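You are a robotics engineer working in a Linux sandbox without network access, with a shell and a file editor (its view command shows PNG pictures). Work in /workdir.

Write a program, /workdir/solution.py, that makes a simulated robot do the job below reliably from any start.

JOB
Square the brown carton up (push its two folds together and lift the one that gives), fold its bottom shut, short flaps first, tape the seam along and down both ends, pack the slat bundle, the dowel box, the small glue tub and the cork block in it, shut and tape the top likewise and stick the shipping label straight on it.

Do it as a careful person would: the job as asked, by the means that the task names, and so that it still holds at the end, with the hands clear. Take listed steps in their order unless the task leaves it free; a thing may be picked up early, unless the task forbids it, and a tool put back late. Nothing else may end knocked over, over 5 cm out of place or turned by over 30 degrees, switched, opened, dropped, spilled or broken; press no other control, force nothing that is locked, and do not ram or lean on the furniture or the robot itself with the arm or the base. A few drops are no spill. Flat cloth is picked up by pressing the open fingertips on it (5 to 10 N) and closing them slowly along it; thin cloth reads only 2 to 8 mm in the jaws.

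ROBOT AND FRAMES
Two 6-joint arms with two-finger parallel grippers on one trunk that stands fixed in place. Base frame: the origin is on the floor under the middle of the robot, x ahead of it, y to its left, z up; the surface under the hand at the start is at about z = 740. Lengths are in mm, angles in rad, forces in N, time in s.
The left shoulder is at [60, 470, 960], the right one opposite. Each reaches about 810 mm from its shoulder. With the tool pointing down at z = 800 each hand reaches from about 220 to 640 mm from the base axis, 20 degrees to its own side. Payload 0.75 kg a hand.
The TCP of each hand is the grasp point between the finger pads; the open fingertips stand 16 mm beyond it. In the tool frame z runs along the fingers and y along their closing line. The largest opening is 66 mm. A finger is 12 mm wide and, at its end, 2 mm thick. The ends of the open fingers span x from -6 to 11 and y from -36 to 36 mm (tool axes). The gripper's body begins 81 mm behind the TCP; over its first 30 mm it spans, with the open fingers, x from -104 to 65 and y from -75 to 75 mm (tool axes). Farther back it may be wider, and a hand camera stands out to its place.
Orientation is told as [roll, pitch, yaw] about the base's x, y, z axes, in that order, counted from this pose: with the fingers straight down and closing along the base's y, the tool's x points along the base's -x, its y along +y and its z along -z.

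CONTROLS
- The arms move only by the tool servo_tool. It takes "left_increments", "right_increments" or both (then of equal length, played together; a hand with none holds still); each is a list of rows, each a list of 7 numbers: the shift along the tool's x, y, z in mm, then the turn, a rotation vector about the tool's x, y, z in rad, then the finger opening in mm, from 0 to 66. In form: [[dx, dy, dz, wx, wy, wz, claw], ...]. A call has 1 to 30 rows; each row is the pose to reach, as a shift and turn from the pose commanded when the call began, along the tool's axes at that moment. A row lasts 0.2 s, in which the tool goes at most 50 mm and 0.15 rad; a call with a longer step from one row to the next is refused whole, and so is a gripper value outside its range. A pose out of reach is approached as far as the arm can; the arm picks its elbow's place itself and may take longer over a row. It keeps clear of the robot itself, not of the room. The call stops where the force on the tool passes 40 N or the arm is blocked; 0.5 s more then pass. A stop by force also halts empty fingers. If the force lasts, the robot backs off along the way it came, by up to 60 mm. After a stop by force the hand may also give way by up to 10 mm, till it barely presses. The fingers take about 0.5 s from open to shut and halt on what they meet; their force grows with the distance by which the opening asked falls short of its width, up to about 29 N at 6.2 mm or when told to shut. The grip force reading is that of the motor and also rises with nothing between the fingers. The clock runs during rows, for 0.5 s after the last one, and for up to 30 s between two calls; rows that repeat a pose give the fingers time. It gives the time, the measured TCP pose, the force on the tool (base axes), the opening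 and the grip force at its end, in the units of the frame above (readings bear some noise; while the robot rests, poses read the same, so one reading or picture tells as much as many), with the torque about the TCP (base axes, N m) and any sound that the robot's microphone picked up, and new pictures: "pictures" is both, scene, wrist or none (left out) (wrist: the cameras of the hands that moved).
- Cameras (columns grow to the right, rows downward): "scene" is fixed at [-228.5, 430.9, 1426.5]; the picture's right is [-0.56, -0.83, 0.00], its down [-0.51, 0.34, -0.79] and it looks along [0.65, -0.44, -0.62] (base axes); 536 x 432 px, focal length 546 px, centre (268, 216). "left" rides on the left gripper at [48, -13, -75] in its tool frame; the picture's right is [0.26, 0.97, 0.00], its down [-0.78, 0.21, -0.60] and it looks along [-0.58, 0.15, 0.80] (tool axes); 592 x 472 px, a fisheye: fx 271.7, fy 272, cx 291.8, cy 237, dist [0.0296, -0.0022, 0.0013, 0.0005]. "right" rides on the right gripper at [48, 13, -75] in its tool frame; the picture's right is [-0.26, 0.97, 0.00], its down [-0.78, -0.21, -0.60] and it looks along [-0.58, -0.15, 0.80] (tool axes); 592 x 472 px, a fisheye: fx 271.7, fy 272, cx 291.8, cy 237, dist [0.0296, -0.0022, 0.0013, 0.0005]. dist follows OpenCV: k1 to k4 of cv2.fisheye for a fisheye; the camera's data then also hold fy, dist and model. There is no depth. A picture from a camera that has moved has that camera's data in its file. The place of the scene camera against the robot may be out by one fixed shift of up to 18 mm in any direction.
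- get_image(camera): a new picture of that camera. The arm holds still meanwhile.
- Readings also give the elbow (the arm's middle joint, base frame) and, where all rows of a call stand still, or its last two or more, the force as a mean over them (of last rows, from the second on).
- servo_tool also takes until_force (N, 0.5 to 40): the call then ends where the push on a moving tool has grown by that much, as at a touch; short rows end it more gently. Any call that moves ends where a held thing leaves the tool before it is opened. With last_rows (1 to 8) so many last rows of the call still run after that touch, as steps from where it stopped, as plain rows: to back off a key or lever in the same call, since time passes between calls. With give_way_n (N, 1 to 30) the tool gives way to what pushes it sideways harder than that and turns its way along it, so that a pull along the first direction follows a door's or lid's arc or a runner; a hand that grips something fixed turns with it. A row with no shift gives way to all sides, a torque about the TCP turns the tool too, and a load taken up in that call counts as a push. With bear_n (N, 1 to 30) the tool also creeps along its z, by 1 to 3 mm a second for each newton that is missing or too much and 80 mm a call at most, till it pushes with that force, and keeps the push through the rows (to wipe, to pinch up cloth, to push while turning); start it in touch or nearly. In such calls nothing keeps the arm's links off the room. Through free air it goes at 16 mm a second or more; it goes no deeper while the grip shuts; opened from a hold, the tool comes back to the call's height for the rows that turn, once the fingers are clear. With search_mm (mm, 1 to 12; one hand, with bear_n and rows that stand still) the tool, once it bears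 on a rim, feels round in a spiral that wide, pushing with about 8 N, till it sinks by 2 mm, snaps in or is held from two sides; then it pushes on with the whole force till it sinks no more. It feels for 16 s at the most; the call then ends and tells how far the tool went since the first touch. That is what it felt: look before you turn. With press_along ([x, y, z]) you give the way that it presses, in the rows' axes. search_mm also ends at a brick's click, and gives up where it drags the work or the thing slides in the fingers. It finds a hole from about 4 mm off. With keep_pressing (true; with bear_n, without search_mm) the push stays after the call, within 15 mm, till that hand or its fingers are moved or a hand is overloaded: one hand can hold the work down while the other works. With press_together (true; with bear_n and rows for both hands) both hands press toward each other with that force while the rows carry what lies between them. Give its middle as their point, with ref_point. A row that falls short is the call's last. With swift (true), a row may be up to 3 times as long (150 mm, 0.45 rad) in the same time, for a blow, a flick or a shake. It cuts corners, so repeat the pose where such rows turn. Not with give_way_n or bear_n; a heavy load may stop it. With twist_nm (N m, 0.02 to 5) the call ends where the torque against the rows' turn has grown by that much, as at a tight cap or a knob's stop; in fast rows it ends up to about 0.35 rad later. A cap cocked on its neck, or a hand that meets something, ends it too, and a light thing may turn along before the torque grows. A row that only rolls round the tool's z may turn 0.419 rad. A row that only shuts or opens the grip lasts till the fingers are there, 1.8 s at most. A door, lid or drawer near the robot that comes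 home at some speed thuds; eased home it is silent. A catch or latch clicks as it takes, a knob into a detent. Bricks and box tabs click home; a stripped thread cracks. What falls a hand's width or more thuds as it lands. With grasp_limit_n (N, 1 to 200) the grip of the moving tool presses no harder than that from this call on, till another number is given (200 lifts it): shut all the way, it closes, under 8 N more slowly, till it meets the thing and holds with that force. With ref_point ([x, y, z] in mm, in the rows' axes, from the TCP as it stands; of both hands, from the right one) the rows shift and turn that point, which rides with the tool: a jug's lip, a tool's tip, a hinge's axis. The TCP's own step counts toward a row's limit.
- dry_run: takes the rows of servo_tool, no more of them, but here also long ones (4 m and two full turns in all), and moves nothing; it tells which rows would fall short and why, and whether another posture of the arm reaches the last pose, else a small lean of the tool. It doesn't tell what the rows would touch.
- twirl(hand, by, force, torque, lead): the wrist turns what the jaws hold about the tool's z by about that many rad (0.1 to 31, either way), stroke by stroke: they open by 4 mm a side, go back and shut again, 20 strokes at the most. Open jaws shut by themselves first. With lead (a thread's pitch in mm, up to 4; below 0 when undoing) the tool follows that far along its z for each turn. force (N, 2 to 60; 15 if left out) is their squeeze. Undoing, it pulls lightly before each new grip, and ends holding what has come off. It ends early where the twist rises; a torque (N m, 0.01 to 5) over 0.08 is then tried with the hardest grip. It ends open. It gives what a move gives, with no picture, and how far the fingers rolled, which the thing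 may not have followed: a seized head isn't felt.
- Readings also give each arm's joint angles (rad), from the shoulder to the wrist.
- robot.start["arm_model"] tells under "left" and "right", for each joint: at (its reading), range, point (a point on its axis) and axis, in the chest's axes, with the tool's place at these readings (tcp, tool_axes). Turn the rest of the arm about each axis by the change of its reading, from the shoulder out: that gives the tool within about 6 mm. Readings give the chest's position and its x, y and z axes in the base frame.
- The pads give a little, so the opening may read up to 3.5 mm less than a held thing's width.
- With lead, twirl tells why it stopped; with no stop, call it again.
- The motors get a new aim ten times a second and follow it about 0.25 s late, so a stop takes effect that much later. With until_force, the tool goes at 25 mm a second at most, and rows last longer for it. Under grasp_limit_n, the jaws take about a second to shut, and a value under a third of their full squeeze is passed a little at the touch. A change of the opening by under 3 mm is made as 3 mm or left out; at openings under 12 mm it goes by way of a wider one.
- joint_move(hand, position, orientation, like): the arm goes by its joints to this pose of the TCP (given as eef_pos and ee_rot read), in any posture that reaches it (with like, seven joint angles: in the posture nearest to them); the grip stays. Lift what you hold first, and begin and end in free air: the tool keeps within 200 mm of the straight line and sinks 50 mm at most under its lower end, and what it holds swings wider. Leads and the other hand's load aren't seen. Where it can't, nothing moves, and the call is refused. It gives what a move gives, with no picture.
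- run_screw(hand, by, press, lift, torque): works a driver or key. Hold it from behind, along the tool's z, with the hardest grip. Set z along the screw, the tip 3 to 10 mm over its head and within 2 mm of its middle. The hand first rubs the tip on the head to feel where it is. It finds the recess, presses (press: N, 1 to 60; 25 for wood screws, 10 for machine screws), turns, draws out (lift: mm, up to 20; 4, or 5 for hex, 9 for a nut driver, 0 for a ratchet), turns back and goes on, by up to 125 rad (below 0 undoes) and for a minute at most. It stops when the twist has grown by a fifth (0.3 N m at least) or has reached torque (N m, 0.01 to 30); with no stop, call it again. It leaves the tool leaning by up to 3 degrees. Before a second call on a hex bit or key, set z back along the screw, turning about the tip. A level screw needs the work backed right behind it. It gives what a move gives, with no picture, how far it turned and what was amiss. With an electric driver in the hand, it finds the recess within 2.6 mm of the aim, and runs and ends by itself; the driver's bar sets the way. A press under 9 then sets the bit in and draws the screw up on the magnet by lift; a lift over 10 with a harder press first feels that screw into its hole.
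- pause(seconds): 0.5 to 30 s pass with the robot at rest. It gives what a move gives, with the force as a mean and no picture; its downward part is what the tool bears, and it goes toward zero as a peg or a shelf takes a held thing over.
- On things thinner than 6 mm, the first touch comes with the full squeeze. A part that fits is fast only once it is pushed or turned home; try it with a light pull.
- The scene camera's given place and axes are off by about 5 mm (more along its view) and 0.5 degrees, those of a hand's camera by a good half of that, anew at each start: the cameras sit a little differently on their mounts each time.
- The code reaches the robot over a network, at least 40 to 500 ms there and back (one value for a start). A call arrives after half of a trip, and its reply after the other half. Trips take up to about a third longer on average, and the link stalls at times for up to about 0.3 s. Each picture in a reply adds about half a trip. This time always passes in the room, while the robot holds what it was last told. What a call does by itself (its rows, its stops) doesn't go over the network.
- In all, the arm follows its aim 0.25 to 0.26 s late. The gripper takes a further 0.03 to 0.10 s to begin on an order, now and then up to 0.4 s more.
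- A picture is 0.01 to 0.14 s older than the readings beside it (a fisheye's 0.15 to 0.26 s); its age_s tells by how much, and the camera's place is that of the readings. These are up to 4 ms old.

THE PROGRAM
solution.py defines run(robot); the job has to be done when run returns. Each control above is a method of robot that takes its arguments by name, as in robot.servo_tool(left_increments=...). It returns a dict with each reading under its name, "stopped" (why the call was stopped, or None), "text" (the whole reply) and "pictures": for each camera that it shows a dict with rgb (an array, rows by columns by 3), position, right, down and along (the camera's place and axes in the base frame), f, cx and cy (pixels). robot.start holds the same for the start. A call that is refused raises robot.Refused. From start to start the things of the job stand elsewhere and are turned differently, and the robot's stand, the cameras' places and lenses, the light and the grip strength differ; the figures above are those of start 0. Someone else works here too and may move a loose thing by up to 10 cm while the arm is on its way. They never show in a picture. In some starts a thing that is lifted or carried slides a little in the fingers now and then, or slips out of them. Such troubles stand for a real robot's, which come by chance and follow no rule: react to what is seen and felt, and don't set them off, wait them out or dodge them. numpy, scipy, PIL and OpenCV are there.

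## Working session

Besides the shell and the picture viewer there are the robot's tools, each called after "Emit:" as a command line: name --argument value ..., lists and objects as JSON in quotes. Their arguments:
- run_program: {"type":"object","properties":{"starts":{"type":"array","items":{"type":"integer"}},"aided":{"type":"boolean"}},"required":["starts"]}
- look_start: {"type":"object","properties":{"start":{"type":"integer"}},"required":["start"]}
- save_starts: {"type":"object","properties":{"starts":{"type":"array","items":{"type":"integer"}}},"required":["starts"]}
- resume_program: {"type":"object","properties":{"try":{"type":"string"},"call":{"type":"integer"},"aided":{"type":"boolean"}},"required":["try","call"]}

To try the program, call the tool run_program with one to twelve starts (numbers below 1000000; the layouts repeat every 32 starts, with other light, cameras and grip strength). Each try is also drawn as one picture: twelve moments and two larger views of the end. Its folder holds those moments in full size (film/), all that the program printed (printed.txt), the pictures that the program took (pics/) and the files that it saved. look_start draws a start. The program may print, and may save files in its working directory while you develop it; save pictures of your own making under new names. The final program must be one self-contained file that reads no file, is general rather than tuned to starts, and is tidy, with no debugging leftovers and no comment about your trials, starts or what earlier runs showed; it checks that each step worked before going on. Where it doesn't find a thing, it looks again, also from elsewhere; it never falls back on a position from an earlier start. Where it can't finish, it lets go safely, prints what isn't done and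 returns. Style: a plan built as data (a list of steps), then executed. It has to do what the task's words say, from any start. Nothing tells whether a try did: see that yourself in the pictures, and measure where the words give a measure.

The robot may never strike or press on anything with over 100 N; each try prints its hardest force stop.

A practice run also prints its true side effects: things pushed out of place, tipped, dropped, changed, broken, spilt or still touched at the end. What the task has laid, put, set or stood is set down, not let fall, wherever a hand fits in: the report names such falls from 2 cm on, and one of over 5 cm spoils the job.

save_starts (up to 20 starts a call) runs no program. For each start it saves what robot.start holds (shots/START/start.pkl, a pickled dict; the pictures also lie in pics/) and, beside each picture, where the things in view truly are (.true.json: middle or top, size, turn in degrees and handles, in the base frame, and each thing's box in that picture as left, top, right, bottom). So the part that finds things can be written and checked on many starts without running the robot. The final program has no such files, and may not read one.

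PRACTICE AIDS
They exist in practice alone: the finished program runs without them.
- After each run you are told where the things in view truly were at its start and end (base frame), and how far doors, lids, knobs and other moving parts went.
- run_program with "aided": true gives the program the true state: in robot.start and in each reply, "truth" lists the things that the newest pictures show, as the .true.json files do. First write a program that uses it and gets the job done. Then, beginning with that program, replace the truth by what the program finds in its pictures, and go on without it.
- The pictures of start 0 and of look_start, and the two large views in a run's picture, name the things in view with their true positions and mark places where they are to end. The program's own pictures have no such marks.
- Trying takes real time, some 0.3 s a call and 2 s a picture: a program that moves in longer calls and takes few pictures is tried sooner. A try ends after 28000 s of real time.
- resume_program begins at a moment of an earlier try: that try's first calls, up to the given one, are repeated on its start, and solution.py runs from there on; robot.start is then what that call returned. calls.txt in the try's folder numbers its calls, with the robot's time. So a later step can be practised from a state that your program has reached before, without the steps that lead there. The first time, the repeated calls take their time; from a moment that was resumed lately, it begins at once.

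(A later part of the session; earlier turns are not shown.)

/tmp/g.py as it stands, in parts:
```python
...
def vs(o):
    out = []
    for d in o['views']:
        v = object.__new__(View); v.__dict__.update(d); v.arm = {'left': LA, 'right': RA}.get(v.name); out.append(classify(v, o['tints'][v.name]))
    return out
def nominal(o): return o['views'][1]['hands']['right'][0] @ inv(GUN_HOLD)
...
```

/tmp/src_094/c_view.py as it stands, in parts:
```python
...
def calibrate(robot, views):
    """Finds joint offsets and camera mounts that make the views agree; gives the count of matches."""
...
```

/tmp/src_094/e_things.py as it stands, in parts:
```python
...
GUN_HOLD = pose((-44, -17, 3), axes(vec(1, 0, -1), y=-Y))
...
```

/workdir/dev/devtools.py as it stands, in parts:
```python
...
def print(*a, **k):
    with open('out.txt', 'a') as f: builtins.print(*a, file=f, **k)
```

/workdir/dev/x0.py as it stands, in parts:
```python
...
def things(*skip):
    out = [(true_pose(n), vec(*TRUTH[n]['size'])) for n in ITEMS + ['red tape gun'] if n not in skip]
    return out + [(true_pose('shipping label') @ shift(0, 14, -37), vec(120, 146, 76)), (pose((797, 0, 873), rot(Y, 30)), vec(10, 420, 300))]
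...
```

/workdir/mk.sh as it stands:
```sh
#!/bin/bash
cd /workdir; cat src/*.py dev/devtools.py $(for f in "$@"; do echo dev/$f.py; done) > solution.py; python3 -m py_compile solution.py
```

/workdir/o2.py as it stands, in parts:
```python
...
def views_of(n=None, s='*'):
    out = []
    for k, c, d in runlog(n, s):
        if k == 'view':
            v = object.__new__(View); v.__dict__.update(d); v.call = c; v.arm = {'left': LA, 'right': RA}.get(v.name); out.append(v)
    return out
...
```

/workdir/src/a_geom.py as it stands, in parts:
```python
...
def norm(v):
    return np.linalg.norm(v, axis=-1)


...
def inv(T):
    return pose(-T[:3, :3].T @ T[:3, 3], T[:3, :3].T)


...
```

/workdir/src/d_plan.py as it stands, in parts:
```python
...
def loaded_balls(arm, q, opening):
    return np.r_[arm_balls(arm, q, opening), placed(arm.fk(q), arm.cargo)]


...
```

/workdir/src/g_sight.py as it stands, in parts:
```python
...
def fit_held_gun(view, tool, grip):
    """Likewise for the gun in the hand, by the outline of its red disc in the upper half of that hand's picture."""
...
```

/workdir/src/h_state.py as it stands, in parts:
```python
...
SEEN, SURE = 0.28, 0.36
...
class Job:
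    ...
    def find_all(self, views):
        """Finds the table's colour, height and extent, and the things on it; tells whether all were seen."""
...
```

```bash
cd /workdir && sed -n 401,800p src/i_steps.py; cat src/j_main.py
```

```text
        job.observe(job.carton.folded(96, job.carton.flaps[0], 13, 68), flaps=(3, 3, 8, 10))


def fold_front_flap(job):
    """Folds the front flap and holds it down; meanwhile the tipped back flap keeps the short flaps from rising."""
    robot = job.robot
    left, right = robot.arms
    if job.carton.shut:
        return
    leave = None if job.carton.trapped else lever(job, 0)
    if leave:
        withdraw(robot, right, 40)
        outcomes = (job.carton.folded(far, back, job.carton.flaps[2], 92) for far, back in ((88, 33), (55, 5)))
        require(job.observe(*outcomes, flaps=(4, 3, 3, 0)).flaps[0] > 18, "the back flap does not tip over")
    angles = np.linspace(job.carton.flaps[2], 90, 10)

    def ways(carton):
        return {right: front_flap_paths(carton, angles)}, [carton.folded(90, 35, a) for a in (*angles[[0, 0]], *angles)]

    path = approach(job, ways)[right]
    robot.move({right: path, left: [left.push - bool(leave) * push * (1, 1, 0) for _, _, push in path]}, step=7)
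    robot.go(right, -22 * Z)
    outcomes = (job.carton.folded(90, job.carton.flaps[0], angle) for angle in (90, angles[0]))
    require(job.observe(*outcomes, flaps=(3, 0, 3, 0)).flaps[2] > 75, "the front flap does not go down")
    if leave:
        leave()
        job.carton = job.carton.folded(90, 13, 90)


def fold_back_flap(job):
    """Folds the back flap; then the left hand holds both long flaps down."""
    robot, angles = job.robot, np.linspace(max(job.carton.flaps[0] - 13, 0), 90, 10)
    left, right = robot.arms
    if job.carton.shut:
        look_at_tape(job)
        return

    def ways(carton):
        return ({left: back_flap_paths(carton.folded(90, angles[0]), angles)},
                [carton.folded(90, a, 90) for a in (*angles[[0, 0]], *angles, 90, 90)])

    paths = approach(job, ways)
    paths[right] = [right.push - push * (1, 1, 0) for _, _, push in paths[left]]
    robot.move(paths, step=7, hold=2)
    withdraw(robot, right)
    outcomes = (job.carton.folded(90, *angles) for angles in ((90, 90), (90, 50), (50, 90), (50, 50), (13, 50)))
    require(job.observe(*outcomes, flaps=(3, 0, 3, 0)).shut, "the long flaps do not stay down")


def descend(job, arm, name, path):
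    """Goes down a path to a thing; tells whether that has stayed in its place and nothing was in the way."""
    T = job.things[name]
    for waypoint in path[1:]:
        job.robot.go(arm, waypoint, step=12, hold=2)
        if arm.now[2, 3] > arm.aim[2, 3] + 12:
            return False
        job.robot.settle(arm)
        if waypoint is not path[-1] and job.spot(name, job.glance(arm)) and gap(job.things[name], T)[0] > 12:
            return False
    return True


def pick(job, arm, name, ways, hold):
    """Takes a thing up; ways gives the paths down to it, and hold is the tool's pose in the thing's axes."""
    robot = job.robot
    for _ in range(7):
        if arm in job.held:
            return
        T = locate(job, arm, name)
        path = enter(job, arm, ways(T), without=name, enough=10)
        if not job.spot(name, job.glance(arm)) or not near(job.things[name], T):
            continue
        path = [(job.things[name] @ inv(T) @ tool, opening) for tool, opening in path]
        if descend(job, arm, name, path):
            job.homes.setdefault(name, job.things[name])
            robot.go(arm, 0.0, hold=6, grasp_limit_n=SQUEEZES[name])
            print('  grip', name, arm.width, arm.squeeze, (arm.now - arm.aim)[:3, 3].round(1))  #dev
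            job.take(arm, name, inv(hold), path)
            with contextlib.suppress(Slip):
                if abs(arm.width - GRIP_WIDTHS[name]) < 7:
                    robot.go(arm, path[1][0], path[0][0], step=10, hold=1)
                    continue
            job.let_go(arm, path[0][1])
        robot.go(arm, path[0])
    raise Failure(f"the {name} does not stay in the hand")


def set_down(job, arm, paths, opening=None):
    """Lowers what the hand holds along one of these paths, lets go of it and returns the way it came."""
    robot = job.robot
    path = enter(job, arm, [[(T, 0.0) for T, _ in path] for path in paths], enough=10, least=-8)
    slid = path[-1][0][:3, :3] @ (job.first_grips[arm] @ inv(job.see_grip(arm)))[:3, 3]
    poses = [shift(slid) @ T for T, _ in path]
    try:
        robot.go(arm, *poses[:-1], step=15, hold=2)
        robot.settle(arm)
        robot.go(arm, poses[-1], step=6, hold=2)
    except Slip:
        poses = [T for T in poses if T[2, 3] > arm.now[2, 3]] + [arm.now]
    print('  down', I(slid), '|', I((arm.now - arm.aim)[:3, 3]))  #dev
    job.let_go(arm, opening or paths[0][0][1])
    robot.go(arm, *poses[-2::-1], step=15, hold=1, grasp_limit_n=200)


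def put_back(job):
    """Sets what the hands hold down where they took it."""
    for arm, (name, _) in list(job.held.items()):
        set_down(job, arm, [job.ways_back[arm]])
        if name in job.things:
            locate(job, arm, name)


def take_gun(job):
    pick(job, job.robot.right, "gun", gun_paths, GUN_HOLD)


def pin(job):
    """The left hand pins the shut carton to the table, out of the gun's way."""
    left = job.robot.left
    job.robot.go(left, *approach(job, lambda carton: ({left: pin_paths(carton)}, ()))[left], step=8, hold=1)


def guide_roller(job, *places):
    """Takes the gun's roller through these places; gives what is heard meanwhile."""
    robot, right = job.robot, job.robot.right
    robot.heard = ""
    robot.go(right, *(roller_at(job.carton, job.held[right][1], *place) for place in places), step=5, hold=3)
    if not right.push.any():
        robot.settle(right, within=3)
    'DRY' in globals() or print('  s', I(places[-1]), '|', I((right.now - right.aim)[:3, 3] @ job.carton.T[:3, :3]), right.width, robot.heard.replace('heard: ', ' '))  #dev
    return robot.heard


def lay_tape(job, start, end, push, places):
    """Presses tape on from one place of the roller to another, harder each time until it is heard to unroll."""
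    start, end, push = vec(*start), vec(*end), vec(*push)
    off, heard = np.r_[-12 * unit(push), 0], ""
    for force in (push, 1.25 * push, 1.5 * push):
        guide_roller(job, start + off)
        job.observe()
        job.see_grip(job.robot.right)
        guide_roller(job, start + off)
        heard += guide_roller(job, start, (*start, *force), (*end, *force))
        guide_roller(job, end, end + off)
        if heard.count("rip") >= job.bare[places].sum():
            break
    if heard.count("rip") - heard.count("snap") >= job.bare[places].sum():
        job.bare[places] = False
    return "rip" in heard


def tape_seam(job):
    """Tapes up the far wall, along the seam and down the near wall, and tips the gun onto its blade."""
    robot, bare = job.robot, job.bare.copy()
    left, right = robot.arms
    if not bare.any():
        return
    take_gun(job)
    if not left.push.any():
        pin(job)
    outline = [(145, -8, -9), (130, 72, 0), (35, 59, 10)]
    enter(job, right, [[roller_at(job.carton, job.held[right][1], *place) for place in outline]])
    lay_tape(job, (126, -8, -9), (126, 40, -9), (-10, 0), np.s_[:2])
    guide_roller(job, (134, 72, 0))
    unrolled = lay_tape(job, (94, 59, 8), (28, 59, 10), (0, -14), np.s_[2:5])
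    require(unrolled or not bare[2:5].all(), "the tape does not take on the flaps")
    withdraw(robot, left)
    pin(job)
    lay_tape(job, (28, 59, 10), (-106, 59, 12), (0, -14), np.s_[5:9])
    guide_roller(job, (-134, 68, 45))
    lay_tape(job, (-126, 42, 67), (-126, 0, 67), (8, 0), np.s_[9:])
    guide_roller(job, (-126, 2, 67), (-126, 2, 67, 8))
    cut = any("snap" in guide_roller(job, (-126, 2, tilt, force)) for tilt, force in ((46, 8), (40, 10), (34, 13)))
    away = (-150, 0, 40), (-145, 85, 36), (60, 120, 10)
    robot.go(right, *(roller_at(job.carton, job.held[right][1], *place) for place in away), step=12)
    withdraw(robot, left)
    require(cut or not bare.all(), "the tape is not cut")


def look_at_tape(job):
    """Looks at the seam from both ends and notes where it is still bare; on the shaded walls hearing counts too."""
    job.bare[2:9] = True
    for aside in (0, 0.6, -0.6):
        for arm, x in zip(job.robot.arms, (-1, 1)):
            watch(job, arm, apply(job.carton.T, (x * LENGTH / 2, 0, 30)), 260, job.carton.T[:3, :3] @ (x, aside, 0))
        carton = job.observe()
        contrast = tape_contrast(job.views, carton)
        print('  tape', I(contrast))  #dev
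        job.bare &= contrast < TAPE_TRACK[:, 2]
        if not job.bare.any():
            break


def check_tape(job):
    look_at_tape(job)
    require(not job.bare.any(), "the tape does not cover the whole seam")


def turn_over(job):
    """Squeezes the carton between both hands, rolls it over and sets it on its bottom at the packing place."""
    robot = job.robot
    left, right = robot.arms
    if job.carton.flaps[4] > 45:
        return
    air, goal = planar(420, 0, -24, TABLE + 220), shift(0, 0, 1) @ at_packing(job).T @ turn(Y, 180)

    def ways(carton, sense):
        rolls = [air @ turn(Y, sense * angle, -30 * Z) for angle in range(0, 181, 30)]
        poses = [carton.T, carton.T, blend(shift(0, 0, 40) @ carton.T, air, 0.2), *rolls, shift(0, 0, 50) @ goal, goal, goal]
        cartons = [carton.changed(T=T) for T in poses]
        return {left: [squeeze_path(cartons, 1, 0.0, (0.7, aside)) for aside in (0, 0.3, -0.3)],
                right: [squeeze_path(cartons, -1, 32.0, slant, -sense * roll)
                        for slant in ((0.08, 0.04), (0.12, 0), (0.09, 0.1)) for roll in (90, 105, 120, 75, -90)]}, cartons

    sense = max((1, -1), key=lambda sense: margin_of(job, *ways(job.carton, sense)))
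    paths = approach(job, lambda carton: ways(carton, sense), enough=12)
    job.mishaps = [job.carton.changed(T=goal).turned_over().turned_round(), job.carton]
    robot.move({arm: [path[0], path[1][0], *np.linspace(0 * Z, path[1][2], 8)] for arm, path in paths.items()}, step=6, hold=2)
    robot.move(part(paths, 2, -1), step=10, hold=2)
    robot.move({arm: [*np.linspace(arm.push, 0 * Z, 8), path[-1]] for arm, path in paths.items()}, step=8, hold=1)
    for arm in robot.arms:
        withdraw(robot, arm)
    require(job.observe(*job.mishaps).flaps[4] > 45, "the carton has not turned over")
    job.mishaps = []


def seen_inside(job, name):
    """Whether the item is seen in the carton, below its rim, at once or from another side."""
    (height, parts), carton = LOOKS[name], job.carton
    for arm in (None, *job.robot.arms):
        if arm:
            watch(job, arm, carton.T[:3, 3] + 60 * Z, 260)
        views, guesses = job.glance(*job.robot.arms), [job.things[name]]
        for below in (5, 37):
            guesses += search(views, (height + below, parts), carton.T, np.arange(-82.5, 91, 7.5), carton.boxes())
        fits = [fit_thing(views, name, T, STOWED, carton.boxes()) for T in guesses]
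        print('  in', name, *[f'{share:.2f}' + '*' * (not carton.holds(T, 36)) for _, share, T in fits])  #dev
        if any(share > 0.42 and carton.holds(T, 36) for _, share, T in fits):
            return True
    return False


def pack(job, name):
    left, offset = job.robot.left, SLOTS[name][3]
    park(job, job.robot.right)
    if left in job.held or not job.carton.holds(job.things[name], 120):
        if left not in job.held and packing_margin(job, name, locate(job, left, name), 13) < 2:
            move_item(job, name, work_room(job))
        pick(job, left, name, lambda T: grasp_paths(name, T, PACK_LEAN, 13, offset), top_hold(name, PACK_LEAN, offset))
        path = approach(job, lambda carton: ({left: [stow_path(carton, name, *SLOTS[name])]}, ()), least=-8)[left]
        set_down(job, left, [path], min(left.width + 14, 66.0))
        peek(job, name)  #dev
    outside = not seen_inside(job, name) and job.spot(name, job.glance(*job.robot.arms), anywhere=True)
    require(not outside, f"the {name} is not in the carton")
    del job.things[name]


def label_places(carton):
    return [carton.T @ planar(0, -34, yaw, HEIGHT / 2 + 2) for yaw in (90, -90)]


def take_label(job):
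    robot, right = job.robot, job.robot.right
    holds = [hold for hold in label_holds()
             if any(margin_of(job, {right: label_paths(T, [hold])}) > 6 for T in label_places(job.carton))]
    for _ in range(6):
        if right in job.held:
            park(job, right)
            dark, seen = colour_misses(job.glance(right), boxes_of("label", job.things["feeder"]), ["white"], ())
            print('  feeder', dark, seen)  #dev
            if dark[0] >= 0.5 * seen[0]:
                return
            job.let_go(right, 26.0)
        T = locate(job, right, "feeder")
        number = reach(job, {right: label_paths(T, holds)}, without="feeder", enough=10)[right]
        job.spot("feeder", job.glance(right))
        if near(job.things["feeder"], T):
            path = label_paths(job.things["feeder"], holds)[number]
            for waypoint in path[:2]:
                robot.go(right, waypoint, step=10, hold=2)
                robot.settle(right)
            robot.go(right, 0.0, hold=5)
            job.take(right, "label", inv(holds[number]), path[:0:-1])
            robot.go(right, path[2], step=6, hold=2)
    raise Failure("the label does not come off the feeder")


def see_label(job, T):
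    """The pose of the label, if it is seen lying level near T."""
    views = job.glance(*job.robot.arms, balls=arm_balls)
    guesses = [T, *search(views, (T[2, 3] - TABLE, LOOKS["label"][1]), T, np.arange(-84, 91, 6), job.boxes())]
    _, share, seen = best(fit_thing(views, "label", guess, STOWED) for guess in guesses if gap(guess, T)[0] < 110)
    print('  label', round(share, 2), I((inv(T) @ seen)[:3, 3]), I(np.degrees(rotvec(inv(T) @ seen))))  #dev
    return upright(seen, T[2, 3]) if share > 0.42 else None


def tack_label(job):
    """Lines the label up just above its place and lays it on; the left hand tacks it down before the right lets go."""
    robot = job.robot
    left, right = robot.arms

    def ways(carton):
        return {right: [[(T, 0.0) for T, _ in path[::-1]] for place in label_places(carton)
                        for path in label_paths(shift(0, 0, 6) @ place, [inv(job.held[right][1])])]}, ()

    watch(job, left, job.carton.T[:3, 3], 380)
    for last in (False, False, True):
        _, (down, _), (out, _) = approach(job, ways)[right]
        robot.go(right, shift(0, 0, 25) @ down, step=10, hold=2)
        robot.settle(right)
        meant = right.aim @ job.held[right][1]
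        seen = see_label(job, meant)
        if last or seen is None or near(seen, meant, 6, 2):
            break
        job.hold(right, "label", inv(right.aim) @ seen)
    robot.go(right, down, step=5, hold=2)
    right.cargo = right.cargo[:0]
    tack = enter(job, left, press_paths(shift(0, 0, -31) @ meant, [(0, 25)]))
    robot.go(left, *tack[:4], step=6, hold=2)
    job.let_go(right, (shift(0, 0, 6) @ down, 12.0))
    robot.go(right, shift(0, 0, 7) @ out, step=6)
    withdraw(robot, right, 40)
    robot.go(left, *tack[4:], step=6)


def press_label(job):
    robot, spots = job.robot, list(itertools.product((-18, 18), range(-44, 45, 22)))
    left, right = robot.arms
    watch(job, right, job.carton.T[:3, 3], 430)
    robot.move(approach(job, lambda carton: ({left: press_paths(label_places(carton)[1], spots)}, ())), step=8)
    withdraw(robot, left)
    peek(job, 'label')  #dev
    place = label_places(job.observe())[1]
    seen = see_label(job, place)
    require(seen is not None and near(seen, place, 25, 8), "the label is not straight on the carton")


def return_gun(job):
    """Puts the gun where it lay at first, having pushed the carton away from there."""
    robot, right, home = job.robot, job.robot.right, job.homes["gun"]
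    put_back(job)
    if near(locate(job, right, "gun"), home, 25, 20):
        return
    goal = at_work(job, job.carton.T[2, 3] - TABLE) @ shift(0, 140, 0)

    def ways(carton):
        cartons = [carton.changed(T=blend(carton.T, goal, t)) for t in (0, 0, 0, 1)]
        return {right: shove_paths(cartons)}, cartons

    needed = np.r_[balls_of("gun", home), hand_balls(home @ GUN_HOLD, 44)]
    if Solids([job.carton.hull()]).distance(needed) < 25 and not near(job.carton.T, goal, 50, 90):
        robot.move(approach(job, ways), step=10)
        withdraw(robot, right)
        job.observe(job.carton.changed(T=goal))
    take_gun(job)
    set_down(job, right, gun_paths(home))
    require(near(locate(job, right, "gun"), home, 25, 20), "the gun is not in its place")


# ---------------------------------------------------------------- plan

SHUTTING = [put_back, slide_to_work, fold_short_flaps, tuck_front_flap, fold_front_flap, fold_back_flap, tape_seam,
            put_back, check_tape]
PLAN = [
    ("find the things", [survey]),
    ("make room for the carton", [put_back, make_room]),
    ("square the carton up", [swivel, square_up, keep_room, stand_up]),
    ("shut and tape the bottom", SHUTTING),
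    ("turn the carton over", [keep_room, park, turn_over, park]),
    ("pack the slat bundle", [partial(pack, name="slat")]),
    ("pack the dowel box", [partial(pack, name="dowel")]),
    ("pack the glue tub", [partial(pack, name="tub")]),
    ("pack the cork block", [partial(pack, name="cork")]),
    ("shut and tape the top", SHUTTING),
    ("stick the label on", [park, take_label, tack_label]),
    ("press the label on", [press_label]),
    ("tidy up", [park, return_gun, park]),
]
TRIES = 4


def let_go_of_all(job):
    """Takes the hands off the work; what they still hold stays in them."""
    robot = job.robot
    for arm in robot.arms:
        if arm in job.held and arm.width < GRIP_WIDTHS.get(job.held[arm][0], 0) - 10:
            name = job.let_go(arm, 66.0)
            job.things[name] = upright(job.things[name], TABLE + LOOKS[name][0])
    robot.move({arm: [0 * Z] for arm in robot.arms})
    for arm in robot.arms:
        if arm not in job.held:
            if arm.load[0] or arm.opening:
                arm.load = (0.0, 0 * Z)
                robot.go(arm, max(arm.opening, 32.0), hold=2)
            withdraw(robot, arm, 50)
        withdraw(robot, arm, 80, Z)


def start_afresh(job):
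    """After a mishap, takes the hands away and finds out how the carton and the other things are now."""
    let_go_of_all(job)
    if job.carton:
        park(job)
        for arm in job.robot.arms:
            watch(job, arm, job.carton.T[:3, 3], 380)
        sprung = [job.carton.folded(*angles) for angles in ((0,), (60,), (87, 14, 16), (85, 12, 52), (88, 52, 52))]
        job.observe(*job.mishaps or [job.carton, *sprung], corner=8, outline=0.5)
        views = job.glance(*job.robot.arms)
        for name in set(job.things) - {"leaflet"}:
            job.spot(name, views)


def succeeds(job, title, steps):
    try:
        for step in steps:
            step(job)
    except Failure as failure:
        print(f"Trying to {title}: {failure}.")
        return False
    return True


def run(robot):
    job = Job(robot)
    for n, (title, steps) in enumerate(PLAN):
        if not any(succeeds(job, title, [start_afresh] * (attempt > 0) + steps) for attempt in range(TRIES)):
            succeeds(job, "let go", [let_go_of_all, put_back])
            print("Not done:", "; ".join(title for title, _ in PLAN[n:]))
            return
```

```bash
cd /workdir && cat dev/rep.py dev/y1.py dev/devtools.py f.py o2.py dc.sh da.sh py; cat g.py
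```

```text
NAMES = dict(slat='slat bundle', dowel='dowel box', tub='small glue tub', cork='cork block', gun='red tape gun', feeder='shipping label', label='shipping label')
FRAME = [np.eye(4)]
def true_pose(name):
    t = TRUTH[NAMES.get(name, name)]; return FRAME[0] @ pose(t['centre'], rot(Z, t['yaw']))
def fresh(name, n=2): return NAMES[name] in TRUTH and TRUTH[NAMES[name]]['seen'] >= DEV['calls'] - n
def explain(options, scenes, idle=None):
    tracks = []
    for arm, paths in options.items():
        rs = [rate(arm, p, scenes) for p in paths]; k = int(np.argmax([r[0] for r in rs])); m, qs = rs[k]; p = paths[k]
        print(arm.name, [round(max(-99, r[0])) for r in rs][:16])
        if qs is None:
            print('   ', [max([round(ease(arm, q)) for q in arm.postures(w[0])], default=None) for w in p]); continue
        print('  ease', [round(ease(arm, q)) for q in qs]); print('  dist', [round(s.clearance(arm_balls(arm, q, w[1]))) for q, w, s in zip(qs, p, itertools.cycle(scenes))])
        d, n, B = min((s.distance(b[None]), n, tuple(b)) for n, (q, s) in enumerate(zip(qs, itertools.cycle(scenes))) for b in arm_balls(arm, q, 0)[len(FINGER_BALLS):]); print('  ball', round(d), n, np.round(B), apply(inv(arm.fk(qs[n])), B[:3]).round())
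        tracks.append([loaded_balls(arm, q, w[1]) for q, w in zip(qs, p)])
    if idle and tracks: tracks.append([loaded_balls(idle, idle.q, idle.width)] * len(tracks[0]))
    if len(tracks) == 2: print('  hands', [round(d) for d in map(ball_distance, *tracks)])
def true_carton(since=3):
    fr = {n[13:]: t for n, t in TRUTH.items() if n.startswith('brown carton') and 'centre' in t and t['seen'] >= max(x['seen'] for x in TRUTH.values()) - since}
    sides = ['back', 'right', 'front', 'left']
    a = [180 - t['now'] if n == 'back wall' else t['now'] for n, t in fr.items() if n.endswith('wall')]
    names = [s + ' wall' if s != 'front' else '' for s in sides] + [f'{s} {e} flap' for e in ('bottom', 'top') for s in sides]
    c = Carton(np.eye(4), np.mean(a) if a else 90, [TRUTH.get('brown carton ' + n, {}).get('now', 0) for n in names[4:]])
    P = np.array([(T[:3, 3], apply(FRAME[0], fr[n]['centre'])) for n, (T, _) in zip(names, c.boxes()) if n in fr]); m = P.mean(0)
    U, _, V = np.linalg.svd((P[:, 1] - m[1]).T @ (P[:, 0] - m[0])); R = U @ np.diag([1, 1, np.linalg.det(U @ V)]) @ V
    return c.changed(T=pose(m[1] - R @ m[0], R))
def nearest_telling(c, like): return min((c, c.turned_round(), c.turned_over(), c.turned_over().turned_round()), key=lambda k: gap(k.T, like.T)[1])
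def I(a): return ' '.join(str(int(round(x))) for x in np.ravel(a))
def tell(c): return f"{I(c.T[:3, 3])} y{heading(c.T[:3, 0]):.0f} c{c.corner:.0f} [{I(c.flaps[:4])}]"
def safe(f):
    def g(*a):
        try: f(*a)
        except Exception as e: print('  ?', f.__name__, repr(e)[:60])
    return g
@safe
def report_all(job, views):
    print('\n  rise', job.robot.left.rise[2].round(1))
    if TRUTH:
        FRAME[0] = np.eye(4); ks = [k for k in job.things if NAMES.get(k) in TRUTH]
        P = np.array([(true_pose(k)[:2, 3], job.things[k][:2, 3]) for k in ks]); ok = norm(P[:, 0] - P[:, 1]) < 25; m = P[ok].mean(0); a, b = (P[ok] - m).transpose(1, 0, 2)
        R = rot(Z, np.degrees(np.arctan2((a[:, 0] * b[:, 1] - a[:, 1] * b[:, 0]).sum(), (a * b).sum())))
        job.frame = FRAME[0] = pose(np.r_[m[1], 0] - R @ np.r_[m[0], 0], R)
        print('  found', *[f"{k} {norm((job.things[k] - true_pose(k))[:2, 3]):.1f}" for k in ks])
@safe
def report_carton(job, views, expected, result):
    s, share, c = result; o = f"  C#{DEV['calls']} {s:.0f} {share:.2f} {tell(c)}"
    LOG.append(('carton', DEV['calls'], dict(expected=[vars(e) for e in expected], got=vars(c), tints={v.arm.name if v.arm else 'scene': job.tints[v.arm] for v in views}, frame=FRAME[0])))
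    if TRUTH:
        t = nearest_telling(true_carton(2), c); d = gap(t.T, c.T)
        o += f' e{d[0]:.1f}' if d[0] < 4 and d[1] < 2 and abs(t.corner - c.corner) < 3 and abs(t.flaps - c.flaps).max() < 7 else f' TRUE {tell(t)} {I(t.flaps[4:])} a{d[1]:.0f}'
    print(o)
@safe
def report_thing(job, name, score, share, T):
    o = f"  L#{DEV['calls']} {name} {score:.0f} {share:.2f} {I(T[:3, 3])} y{heading(T[:, 0]):.0f}"
    if TRUTH and fresh(name): G = true_pose(name); o += f" e {I((T - G)[:3, 3])} y{wrap(heading(T[:, 0]) - heading(G[:, 0]), 180) * (name != 'tub'):.0f}" + (' TILT' * (TRUTH[NAMES[name]]['tilt'] > 3))
    print(o)
@safe
def report_grip(job, arm, score, share, T):
    name, grip = job.held[arm]; N = arm.now @ job.first_grips[arm]; D = inv(N) @ T
    o = f"  G#{DEV['calls']} {name} {score:.0f} {share:.2f} d {I(D[:3, 3])} r {np.degrees(rotvec(D)).round(1)} w{arm.width}"
    if TRUTH and fresh(name): o += f" true {I(apply(inv(N), true_pose(name)[:3, 3]))}"
    print(o)
@safe
def peek(job, name):
    if not TRUTH or 'DRY' in globals(): return
    job.robot.look(job.robot.right if job.held else job.robot.left); t = TRUTH[NAMES[name]]; G = true_pose(name)
    N = job.robot.right.now @ job.held[job.robot.right][1] if job.held else job.carton.T
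    print('  P', name, fresh(name, 0), I(apply(inv(N), G[:3, 3])), 'yaw', round(wrap(heading(G[:, 0]) - heading(N[:, 0]), 360)), 'tilt', t['tilt'])
@safe
def rel(job, tag, *arms):
    if not TRUTH or 'DRY' in globals(): return
    R = job.carton.T[:3, :3]; job.robot.look(arms[0]); c = nearest_telling(true_carton(0), job.carton)
    print('  R', tag, *[I((a.now - a.aim)[:3, 3] @ R) + ';' for a in arms], tell(c))
def upgrade(job):
    FRAME[0] = getattr(job, 'frame', np.eye(4)); return job
def run(link):
    job, done = restore(link); job = job or Job(link); n0, k0 = map(int, done.split()[0].split('.')) if done else (0, -1)
    def wrapped(n, k, step):
        def f(job):
            DEV['step'] = getattr(step, '__name__', None) or step.keywords['name']; c = DEV['calls']; step(job)
            if DEV['calls'] > c: checkpoint(job, f"{n}.{k} {DEV['step']}")
        return f
    try:
        for n, (title, steps) in list(enumerate(PLAN))[n0:STOP]:
            steps = [wrapped(n, k, s) for k, s in enumerate(steps)]
            if not any(succeeds(job, title, [wrapped(n, -1, start_afresh)] + steps if attempt else steps[(k0 + 1) * (n == n0):]) for attempt in range(TRIES)):
                succeeds(job, 'let go', [let_go_of_all, put_back]); print('NOT DONE', title); break
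        else: print('ALL DONE', round(time.process_time()))
    except Exception: print('CRASH', traceback.format_exc()[-900:])
    finally: pickle.dump(LOG, open('log.pkl', 'wb'))
STOP = 99; TRIES = 2

import pickle, os, glob, time, traceback
np.set_printoptions(precision=2, suppress=True, linewidth=200)
LOG = []; TRUTH = {}; DEV = dict(calls=0, quiet=True, time=0)
_call = Robot.call
def _devcall(self, control, **a):
    try: r = _call(self, control, **a)
    except Refusal as e:
        print('  REFUSED', DEV['calls'], control, str(e)[:330 if DEV.get('ref') != str(e) else 20], np.round(a.get('like', 0), 2)); DEV['ref'] = str(e); raise
    DEV['calls'] += 1
    DEV['time'] = r.get('time', DEV['time'])
    for t in r.get('truth') or []: TRUTH[t['name']] = dict(t, seen=DEV['calls'])
    extra = [l for l in r['text'].split('\n') if not l.startswith(('left_', 'right_', 'time', 'chest', 'taken', 'stops so far', 'heard: rip', 'left joints', 'right joints'))]
    extra += [l for l in r['text'].split('\n') if l.startswith(('left_', 'right_')) and l.split(':')[0].split('_', 1)[1] not in ('eef_pos', 'ee_rot', 'contact_force', 'mean force', 'ft_torque', 'width', 'gripper_force', 'joint angles', 'elbow')]
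    if extra or r['stopped']: print('  !', DEV['calls'], *[e.split('; the commanded')[0] for e in extra])
    if r['stopped'] and 'held thing' not in r['stopped']: st('   stop', *self.arms)
    return r
Robot.call = _devcall
_play = Robot.play
def _devplay(self, tracks, **o):
    before = {a.name: a.q for a in tracks}
    r = _play(self, tracks, **o)
    LOG.append(('play', DEV['calls'], {a.name: dict(q0=before[a.name], rows=np.array([x[0] for x in tracks[a]]), trim=a.trim.copy(), q=a.joints + a.offset, now=a.now, aim=a.aim, force=a.force, torque=a.torque, width=a.width, stopped=r) for a in tracks}))
    return r
Robot.play = _devplay
_look = Robot.look
def _devlook(self, arm=None):
    v = _look(self, arm)
    LOG.append(('view', DEV['calls'], dict({k: x for k, x in vars(v).items() if k != 'arm'}, name=arm.name if arm else 'scene', truth=dict(TRUTH), step=DEV.get('step'), hands={a.name: (a.now, a.joints + a.offset, a.width) for a in self.arms})))
    return v
Robot.look = _devlook
def st(tag, *arms):
    for a in arms:
        print(f"{tag} #{DEV['calls']} {a.name[0]}", a.now[:3, 3].round(0), 'err', (a.now - a.aim)[:3, 3].round(1), np.degrees(rotvec(a.now @ inv(a.aim))).round(1), 'F', a.force.round(0), 'w', a.width, a.squeeze)
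def tr(tag='', *more):
    o = []
    for n, t in TRUTH.items():
        if t['seen'] < DEV['calls']: continue
        if 'now' in t: o.append(''.join(w[0] for w in n.split()[2:]) + f"={t['now']:.0f}")
        elif n == 'brown carton' or any(m in n for m in more): o.insert(0, f"{n.split()[-1]} {t['centre']} yaw {t['yaw']} tilt {t['tilt']}")
    print('  T', tag, f"#{DEV['calls']}", ' '.join(o))
def dump_state(job):
    link = job.robot.link; job.robot.link = None
    try: s = pickle.dumps(_flat(job))
    finally: job.robot.link = link
    return s
def _flat(o, memo=None):
    memo = {} if memo is None else memo
    if type(o).__name__ in globals() and hasattr(o, '__dict__') and type(o) is globals()[type(o).__name__]:
        if id(o) in memo: return ('@ref', id(o))
        memo[id(o)] = 1; return ('@obj', id(o), type(o).__name__, {k: _flat(v, memo) for k, v in vars(o).items()})
    if isinstance(o, dict): return ('@dict', [(_flat(k, memo), _flat(v, memo)) for k, v in o.items()])
    if isinstance(o, (list, tuple)): return ('@seq', type(o), [_flat(v, memo) for v in o])
    return o
def _unflat(o, memo):
    if not isinstance(o, tuple): return o
    if o[0] == '@ref': return memo[o[1]]
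    if o[0] == '@dict': return {_unflat(k, memo): _unflat(v, memo) for k, v in o[1]}
    if o[0] == '@seq': return o[1](_unflat(v, memo) for v in o[2])
    x = memo[o[1]] = object.__new__(globals()[o[2]])
    for k, v in o[3].items(): x.__dict__[k] = _unflat(v, memo)
    return x
def checkpoint(job, name):
    pickle.dump((dump_state(job), DEV['calls'], dict(TRUTH), name), open(f"ck_{DEV['time']:.1f}_{job.robot.right.reading[0, 3]:.0f}.pkl", 'wb'))
    print(f"CK {name} call {DEV['calls']} t={DEV['time']:.0f}")
def restore(link):
    """job and the name of the last finished step, if this is a resumed try"""
    for t in link.start.get('truth') or []: TRUTH[t['name']] = dict(t, seen=0)
    if link.start['time'] < 0.3: return None, None
    fs = [(abs(float(f.split('_')[-2]) + 1 - link.start['time']) // 1.6 + abs(float(f.split('_')[-1][:-4]) - link.start['right_eef_pos'][0]) // 2, -os.path.getmtime(f), f) for f in glob.glob('/workdir/runs/*/ck_*.pkl') if f.split('/')[-2].split('start')[1].split('_')[0] == os.getcwd().split('start')[1].split('_')[0]]
    f = min(fs); s, DEV['calls'], t, name = pickle.load(open(f[2], 'rb')); print('restored', f[2][14:], name, round(f[0], 2))
    for k, v in t.items(): TRUTH.setdefault(k, v)
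    job = upgrade(_unflat(pickle.loads(s), {})); job.robot.link = link
    for a in job.robot.arms:
        a.read(link.start)
        for k in ('push', 'pushing'): a.__dict__.setdefault(k, np.zeros(3))
        a.__dict__.setdefault('cargo', np.zeros((0, 4))); a.__dict__.setdefault('synced', False)
    return job, name
def run_steps(link, make, steps):
    job, done = restore(link)
    if job is None: job = make(link)
    names = steps.split()
    try:
        for s in names[names.index(done) + 1 if done else 0:]:
            DEV['step'] = s; globals()[s](job); checkpoint(job, s)
    except Failure as e: print('FAILURE', DEV['step'], e)
    except Exception: print(traceback.format_exc()[-900:])
    finally: pickle.dump(LOG, open('log.pkl', 'wb'))
import builtins
def print(*a, **k):
    with open('out.txt', 'a') as f: builtins.print(*a, file=f, **k)
"""f.py [run] [start] : compact view of out.txt files (anomalies only; A=1 for all)"""
import sys, glob, os, re
n = int(sys.argv[1]) if len(sys.argv) > 1 else max(int(d[:3]) for d in os.listdir('/workdir/runs'))
skip = os.environ.get('SKIP', '').split(',')
for d in sorted(glob.glob(f"/workdir/runs/{n:03d}_start{sys.argv[2] if len(sys.argv) > 2 else '*'}")):
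    o = ['\n==' + d[14:]]
    for l in open(d + '/out.txt'):
        l = re.sub(r' +', ' ', re.sub(r'array|np.float64|[][()]', '', l)).strip().replace('. ', ' '); w = l.split()
        if not w or w[0].split('#')[0] in skip: continue
        if not os.environ.get('A'):
            if w[0] == 'pick' and float(w[1]) > -0.5 or w[0] in ('rise', 'style') or l == 'slide 130' or 'heard: snap' in l: continue
            if w[0] == 'F' and min(map(float, w[2::3])) > .35: continue
            if w[0] == 'found' and max(map(float, w[2::2])) < 3: continue
            if w[0][:2] == 'C#' and 'TRUE' not in l and float(w[2]) > .42: continue
            if w[0][:2] == 'L#' and float(w[3]) > .4 and 'TILT' not in l and ('e' not in w or max(abs(int(x.strip('y'))) for x in w[w.index('e') + 1:]) < 4): continue
        if w[0] == 'CK': l = f"<{w[2]} {w[4]}>"
        o.append(l.replace('rip, ', 'r').replace('rip', 'r').replace('stopped in row', 'row')[:300])
    print(o[0]); print('; '.join(o[1:]))
import glob, pickle, os, json, sys
for f in sorted(glob.glob('/workdir/src/*.py')): exec(compile(open(f).read(), f, 'exec'))
np.set_printoptions(precision=2, suppress=True, linewidth=200)
def shot(s):
    d = pickle.load(open(f'/workdir/shots/{s}/start.pkl', 'rb')); th = {}
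    for c in ['scene', 'left', 'right']:
        for t in json.load(open(f'/workdir/shots/{s}/pics/000_{c}.true.json'))['things']: th.setdefault(t['name'], dict(t))
    return d, th
def rundir(n=None, s='*'):
    if n is None: n = max(int(d.split('_')[0]) for d in os.listdir('/workdir/runs'))
    return sorted(glob.glob(f"/workdir/runs/{int(n):03d}_start{s}") or glob.glob(f"/workdir/runs/{int(n):03d}_*"))[0]
def runlog(n=None, s='*'): return pickle.load(open(rundir(n, s) + '/log.pkl', 'rb'))
def save(im, n='a'): cv2.imwrite(f'/workdir/v/{n}.png', im[..., ::-1] if im.ndim == 3 else im)
def tile(ims, cols):
    H=max(i.shape[0] for i in ims); W=max(i.shape[1] for i in ims); cols=min(cols,len(ims)); rows=(len(ims)+cols-1)//cols
    M=np.zeros((rows*H,cols*W,3),np.uint8)
    for k,i in enumerate(ims): M[k//cols*H:k//cols*H+i.shape[0],k%cols*W:k%cols*W+i.shape[1]]=i if i.ndim==3 else i[...,None]
    return M
_d = shot(15)[0]; LA, RA = Arm('left', _d), Arm('right', _d)
def views_of(n=None, s='*'):
    out = []
    for k, c, d in runlog(n, s):
        if k == 'view':
            v = object.__new__(View); v.__dict__.update(d); v.call = c; v.arm = {'left': LA, 'right': RA}.get(v.name); out.append(v)
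    return out
def label(im, t):
    im = np.ascontiguousarray(im).copy(); cv2.putText(im, str(t), (3, 14), 0, .5, (255, 255, 0), 1); return im
def panels(T, wall=2, flaps={}):
    """dict name -> (pose, size) ; pose origin at panel centre"""
    out = {}; t = 3.5
    P = T @ shift(-110, 0, t / 2)
    for name, w, a in (('f', 220, wall), ('r', 150, 180 - wall), ('b', 220, wall), ('l', 150, 0)):
        M = P @ shift(w / 2, 0, -t / 2); h = 45.5 if w == 220 else 42
        out[name + 'w'] = (M, vec(w, 2 * h, t))
        for e, s in (('b', -1), ('t', 1)):
            out[name + e + 'f'] = (M @ shift(0, s * h, 0) @ turn(X, s * flaps.get(name + e + 'f', 0)) @ shift(0, s * 37.5, 0), vec(w - 6, 75, t))
        P = P @ shift(w, 0, 0) @ turn(Y, -a)
    return out
def draw_box(im, v, T, size, col=(0, 255, 0), sc=1):
    c = np.array([[x, y, z] for x in (-.5, .5) for y in (-.5, .5) for z in (-.5, .5)]) * size
    for i in range(8):
        for k in (1, 2, 4):
            if not i & k:
                p = (v.project(apply(T, np.linspace(c[i], c[i | k], 12))) + .5) * sc - .5
                cv2.polylines(im, [np.clip(p * 16, -1e6, 1e6).astype(np.int32)], False, col, 1, cv2.LINE_AA, 4)
def up(im, sc): return cv2.resize(im, None, fx=sc, fy=sc, interpolation=cv2.INTER_CUBIC if sc > 1 else cv2.INTER_AREA)
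def show(n, calls, cols=3, sc=1, crop=None, s='*'):
    ims = []
    for v in views_of(n, s):
        if calls is None or v.call in calls:
            im = v.rgb if crop is None else v.rgb[crop[1]:crop[3], crop[0]:crop[2]]
            ims.append(label(up(im, sc), f'{v.call}{v.name}'))
    save(tile(ims, cols))
def rectify(v, T, x0, x1, y0, y1, sc=3, grid=20):
    xs, ys = np.arange(x0, x1, 1 / sc), np.arange(y1, y0, -1 / sc)
    G = np.stack([*np.meshgrid(xs, ys), np.zeros((len(ys), len(xs)))], -1)
    uv = v.project(apply(T, G)).astype(np.float32); im = cv2.remap(v.rgb, uv[..., 0], uv[..., 1], cv2.INTER_CUBIC)
    if grid:
        for x in range(int(np.ceil(x0 / grid)) * grid, int(x1), grid):
            cv2.putText(im, str(x), (int((x - x0) * sc) - 8, 10), 0, .35, (255, 255, 0), 1)
            for y in range(int(np.ceil(y0 / grid)) * grid, int(y1), grid):
                cv2.circle(im, (int((x - x0) * sc), int((y1 - y) * sc)), 1, (0, 255, 0), -1)
                cv2.putText(im, str(y), (0, int((y1 - y) * sc) + 4), 0, .35, (255, 255, 0), 1)
    return im
def explain(options, scenes):
    """what limits each arm's best path, and the hand-hand distance"""
    tracks = []
    for arm, paths in options.items():
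        rs = [rate(arm, p, scenes) for p in paths]; k = int(np.argmax([r[0] for r in rs])); m, qs = rs[k]; p = paths[k]
        print(arm.name, [round(max(-99, r[0])) for r in rs])
        if qs is None:
            for n, w in enumerate(p): print('   ', n, [(q.round(1).tolist(), round(ease(arm, q))) for q in arm.postures(w[0])])
            continue
        print('  ease', [round(ease(arm, q)) for q in qs]); print('  dist', [round(s.distance(arm_balls(arm, q, 0)[len(FINGER_BALLS):])) for q, s in zip(qs, itertools.cycle(scenes))])
        tracks.append([loaded_balls(arm, q, w[1]) for q, w in zip(qs, p)])
    if len(tracks) == 2: print('  hands', [round(d) for d in map(ball_distance, *tracks)])
#!/bin/bash
/workdir/da.sh "$@" | sed 's/slide 130//; s/style [0-9]* [0-9]*//g; s/ (array([^)]*), [-0-9]*)//g; s/  */ /g' | awk '{o=$1; for(i=2;i<=NF;i++) if ($i !~ /^[0-9]+$/ || $i<2) o=o" "$i; print o}' | sed 's/\( |[0-9]*:\)* |/ |/g' | cut -c1-220
#!/bin/bash
cd /workdir; export EX=${EX:--999} OMP_NUM_THREADS=1 OPENBLAS_NUM_THREADS=1
timeout 560 python3 dryall.py "list($1)[::2]" "${@:2}" > /tmp/d0.txt 2>&1 & timeout 560 python3 dryall.py "list($1)[1::2]" "${@:2}" > /tmp/d1.txt 2>&1; wait; cat /tmp/d0.txt /tmp/d1.txt | sort -s -n
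#!/bin/bash
cd /workdir; PYTHONPATH=$PYTHONPATH:/workdir exec python3 "$@"
from o2 import *
G = pickle.load(open('/tmp/gun.pkl', 'rb'))
def vs(o):
    out = []
    for d in o['views']:
        v = object.__new__(View); v.__dict__.update(d); v.arm = {'left': LA, 'right': RA}.get(v.name); out.append(classify(v, o['tints'][v.name]))
    return out
def nominal(o): return o['views'][1]['hands']['right'][0] @ inv(GUN_HOLD)
def get(s, c): return next(o for o in G if o['start'] == s and o['call'] == c)
def circ(im, v, T, c, r, col, sc):
    p = (v.project(apply(T, [vec(*c) + r * vec(cosd(a), sind(a), 0) for a in range(0, 361, 6)])) + .5) * sc - .5
    cv2.polylines(im, [np.clip(p * 16, -1e6, 1e6).astype(np.int32)], False, col, 1, cv2.LINE_AA, 4)
PAL = np.uint8([(60,60,60),(100,120,140),(0,0,255),(0,160,0),(120,255,200),(200,180,160),(220,170,90),(255,120,0),(255,0,0),(255,255,255)])
```

```bash
cd /workdir && cat > pt5.py <<'E'
from o2 import *
import time
def report_all(*a): pass
class L: pass
for run, s in eval(sys.argv[1]):
    V = [v for v in views_of(run, s) if v.step == 'survey'][:27]
    job = object.__new__(Job); job.tints = {}; job.things = {}
    r = job.robot = object.__new__(Robot); r.left, r.right = LA, RA; r.arms = (LA, RA); r.level = lambda z: None
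    from scipy.spatial import distance
    # recalibrate from logged readings
    for a in r.arms: a.q = a.joints.copy(); a.offset = np.zeros(6)
    r.scene_pose = V[-1].T
    for v in V: v.robot_balls = np.concatenate([loaded_balls(a, v.hands[a.name][1], v.hands[a.name][2]) for a in r.arms]) if v.robot_balls is None else v.robot_balls
    t = time.time(); n = calibrate(r, V); t1 = time.time(); ok = job.find_all(V); print('\n', run, s, n, ok, round(t1 - t), round(time.time() - t1))
    T = V[-1].truth; N = dict(slat='slat bundle', dowel='dowel box', tub='small glue tub', cork='cork block', gun='red tape gun', feeder='shipping label')
    print('   ', {k: round(float(norm(job.things[k][:2, 3] - T[n]['centre'][:2])), 1) for k, n in N.items() if n in T and k in job.things})
E
(OMP_NUM_THREADS=1 ./py pt5.py '[(95,103),(95,96),(95,116),(95,125)]' > /tmp/a.txt 2>&1 &  OMP_NUM_THREADS=1 ./py pt5.py '[(95,126),(95,115),(95,106),(95,117)]' > /tmp/b.txt 2>&1; wait; cat /tmp/a.txt /tmp/b.txt); cat gd.py | head -30; ls -la /tmp/gun.pkl
```

```text
  F leaflet 0.47  F carton 0.6  F gun 0.71  F feeder 0.52  F slat 0.71  F dowel 0.65  F tub 0.6  F cork 0.69 edge 296.0Traceback (most recent call last):
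  File "/workdir/pt5.py", line 14, in <module>
    t = time.time(); n = calibrate(r, V); t1 = time.time(); ok = job.find_all(V); print('\n', run, s, n, ok, round(t1 - t), round(time.time() - t1))
                                                                 ~~~~~~~~~~~~^^^
  File "/workdir/src/h_state.py", line 54, in find_all
    report_all(self, views)  #dev
    ^^^^^^^^^^
NameError: name 'report_all' is not defined
  F leaflet 0.44  F carton 0.63  F gun 0.74  F feeder 0.49  F slat 0.61  F dowel 0.78  F tub 0.83  F cork 0.68 edge 296.0Traceback (most recent call last):
  File "/workdir/pt5.py", line 14, in <module>
    t = time.time(); n = calibrate(r, V); t1 = time.time(); ok = job.find_all(V); print('\n', run, s, n, ok, round(t1 - t), round(time.time() - t1))
                                                                 ~~~~~~~~~~~~^^^
  File "/workdir/src/h_state.py", line 54, in find_all
    report_all(self, views)  #dev
    ^^^^^^^^^^
NameError: name 'report_all' is not defined
"""collects in-hand gun views with truth -> /tmp/gun.pkl"""
from o2 import *
import re
out = []
for d in sorted(glob.glob('runs/09[345]*')):
    if not os.path.exists(d + '/log.pkl'): continue
    n, s = int(d[5:8]), int(d.split('start')[1])
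    try: L = runlog(n, s)
    except Exception: continue
    tints = {}
    for k, c, x in L:
        if k == 'carton': tints.update(x['tints'])
    vs = {c: x for k, c, x in L if k == 'view'}
    for l in open(d + '/out.txt'):
        m = re.match(r'\s*G#(\d+) gun (\S+) (\S+) d (\S+) (\S+) (\S+) r \[(.*)\] w(\S+)(?: true (\S+) (\S+) (\S+))?', l)
        if m:
            c = int(m[1]); keep = lambda v: {k: x for k, x in v.items() if k not in ('truth', 'shades', 'colours')}
            out.append(dict(run=n, start=s, call=c, views=[keep(vs[c - 1]), keep(vs[c])], tints=tints, d=vec(*m.groups()[3:6]), r=vec(*m[7].split()), share=float(m[3]), true=m[9] and vec(*m.groups()[8:11])))
pickle.dump(out, open('/tmp/gun.pkl', 'wb')); print(len(out), sorted({(o['run'], o['start']) for o in out}))
-rw-r--r-- 1 agent agent 219524043 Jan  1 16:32 /tmp/gun.pkl
```

```bash
cd /workdir && sed -i 's/^def report_all.*/import o2; o2.report_all = lambda *a: None/' pt5.py && (OMP_NUM_THREADS=1 ./py pt5.py '[(95,103),(95,96),(95,116),(95,125)]' > /tmp/a.txt 2>&1 &  OMP_NUM_THREADS=1 ./py pt5.py '[(95,126),(95,115),(95,106),(95,117)]' > /tmp/b.txt 2>&1; wait; cat /tmp/a.txt /tmp/b.txt)
cat > gt.py <<'E'
from g import *
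E_, low = [], 0
for o in G:
    v = vs(o)[1]; tool = o['views'][1]['hands']['right'][0]; s, sh, T = fit_held_gun(v, tool, inv(GUN_HOLD))
    if sh <= SURE: low += 1; print('low', o['start'], o['call'], s, sh); continue
    d = (inv(nominal(o)) @ T)[:3, 3]
    if o['true'] is not None: E_.append(np.r_[d - o['true'], o['start']])
E_ = np.array(E_); print(len(G), low, len(E_), np.median(E_[:, :3], 0), np.std(E_[:, :3], 0), abs(E_[:, :3] - np.median(E_[:, :3], 0)).max(0))
E
./py gt.py
```

```text
  F leaflet 0.47  F carton 0.6  F gun 0.71  F feeder 0.52  F slat 0.71  F dowel 0.65  F tub 0.6  F cork 0.69 edge 296.0
 95 103 6400 True 4 24
    {'slat': 1.5, 'dowel': 1.0, 'tub': 1.2, 'cork': 1.6, 'gun': 3.3, 'feeder': 2.7}
  F leaflet 0.43  F carton 0.61  F gun 0.73  F feeder 0.5  F slat 0.64  F dowel 0.68  F tub 0.85  F cork 0.64 edge 248.0
 95 96 6786 True 4 24
    {'slat': 2.6, 'dowel': 1.1, 'tub': 2.6, 'cork': 1.8, 'gun': 4.8, 'feeder': 3.0}
  F leaflet 0.44  F carton 0.63  F gun 0.72  F feeder 0.44  F slat 0.65  F dowel 0.73  F tub 0.86  F cork 0.66 edge 200.0
 95 116 5428 True 4 22
    {'slat': 6.0, 'dowel': 7.8, 'tub': 6.4, 'cork': 6.3, 'gun': 3.0, 'feeder': 2.5}
  F leaflet 0.44  F carton 0.57  F gun 0.69  F feeder 0.38  F slat 0.65  F dowel 0.71  F tub 0.76  F cork 0.65 edge 316.0
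 95 125 5662 True 4 22
    {'slat': 1.7, 'dowel': 1.7, 'tub': 2.3, 'cork': 2.5, 'gun': 3.5, 'feeder': 1.6}
  F leaflet 0.44  F carton 0.63  F gun 0.74  F feeder 0.49  F slat 0.61  F dowel 0.78  F tub 0.83  F cork 0.68 edge 296.0
 95 126 4290 True 4 24
    {'slat': 3.5, 'dowel': 4.3, 'tub': 2.8, 'cork': 3.5, 'gun': 4.8, 'feeder': 3.6}
  F leaflet 0.44  F carton 0.67  F gun 0.74  F feeder 0.53  F slat 0.66  F dowel 0.77  F tub 0.9  F cork 0.8 edge 200.0
 95 115 4925 True 4 23
    {'slat': 4.5, 'dowel': 5.6, 'tub': 4.6, 'cork': 4.0, 'gun': 3.9, 'feeder': 8.0}
  F leaflet 0.44  F carton 0.6  F gun 0.73  F feeder 0.5  F slat 0.49  F dowel 0.63  F tub 0.71  F cork 0.66 edge 200.0
 95 106 5404 True 4 23
    {'slat': 4.3, 'dowel': 4.6, 'tub': 3.7, 'cork': 6.2, 'gun': 7.4, 'feeder': 10.1}
  F leaflet 0.45  F carton 0.62  F gun 0.77  F feeder 0.5  F slat 0.73  F dowel 0.77  F tub 0.68  F cork 0.76 edge 344.0
 95 117 9245 True 4 23
    {'slat': 2.4, 'dowel': 3.2, 'tub': 2.8, 'cork': 3.0, 'gun': 0.2, 'feeder': 3.4}
143 0 143 [ 0.42  0.3  -1.71] [1.67 1.34 1.84] [4.29 4.12 4.89]
```

```bash
cd /workdir && ./dc.sh 'range(32)'; ./mk.sh rep y1
```

```text
0 |2: slide |5: 0 0 |12:
1 |1: spot gun 9.1 |5: 0 0 |7: spot tub 8.0 |12:
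2 |1: spot slat 8.0 spot gun 10.0 |5: 0 0 |12:
3 |1: spot gun 5.3 |5: 0 0 |12:
4 |1: spot slat 8.0 |5: 0 0 |8: spot cork 8.0 |12:
5 |1: spot slat 8.0 spot gun 2.3 |5: 0 0 |12:
6 |1: spot slat 8.0 spot gun 2.1 |5: 0 0 |12:
7 |1: spot gun 1.5 |5: 0 0 |8: spot cork 8.0 |12:
8 |5: 0 0 |12:
9 |1: spot slat 2.3 spot gun 10.0 |5: 0 0 |12:
10 |1: spot gun 6.1 |2: slide |5: 0 0 |12:
11 |1: spot slat 8.0 spot gun 9.5 |5: 0 0 |8: spot cork 8.0 |12:
12 |5: spot slat 8.0 0 0 |12:
13 |1: spot slat 7.0 spot gun 10.0 |5: 0 0 |12:
14 |1: spot gun 1.5 |5: 0 0 |8: spot cork 8.0 |12:
15 |1: spot gun 9.7 |5: 0 0 |7: spot tub 8.0 |12:
16 |1: spot dowel 8.0 spot gun 10.0 |5: 0 0 |12:
17 |1: spot gun 10.0 |2: slide |5: 0 0 |12:
18 |1: spot slat 7.0 spot gun 8.3 |5: 0 0 |12:
19 |1: spot tub 8.0 |2: 1 |5: 0 0 |12:
20 |1: spot gun 10.0 |5: 0 0 |12:
21 |1: spot slat -2.0 |5: 0 0 |10: HANDS CLOSE bare HANDS CLOSE bare |12:
22 |1: spot tub 8.0 spot gun 0.8 |5: 0 0 |12:
23 |1: spot tub 8.0 |5: 0 0 |12:
24 |1: spot gun 10.0 |5: spot slat 8.0 0 0 |12:
25 |5: 0 0 |12:
26 |1: spot cork 8.0 |5: 0 0 |12:
27 |1: spot gun 10.0 |5: spot slat 8.0 0 0 |12:
28 |5: 0 0 |12:
29 |1: spot dowel 5.8 |5: 0 0 |10: HANDS CLOSE bare HANDS CLOSE bare |12:
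30 |1: spot gun 10.0 |5: 0 0 |7: spot tub 8.0 |12:
31 |1: spot gun 10.0 |5: 0 0 |12:
```

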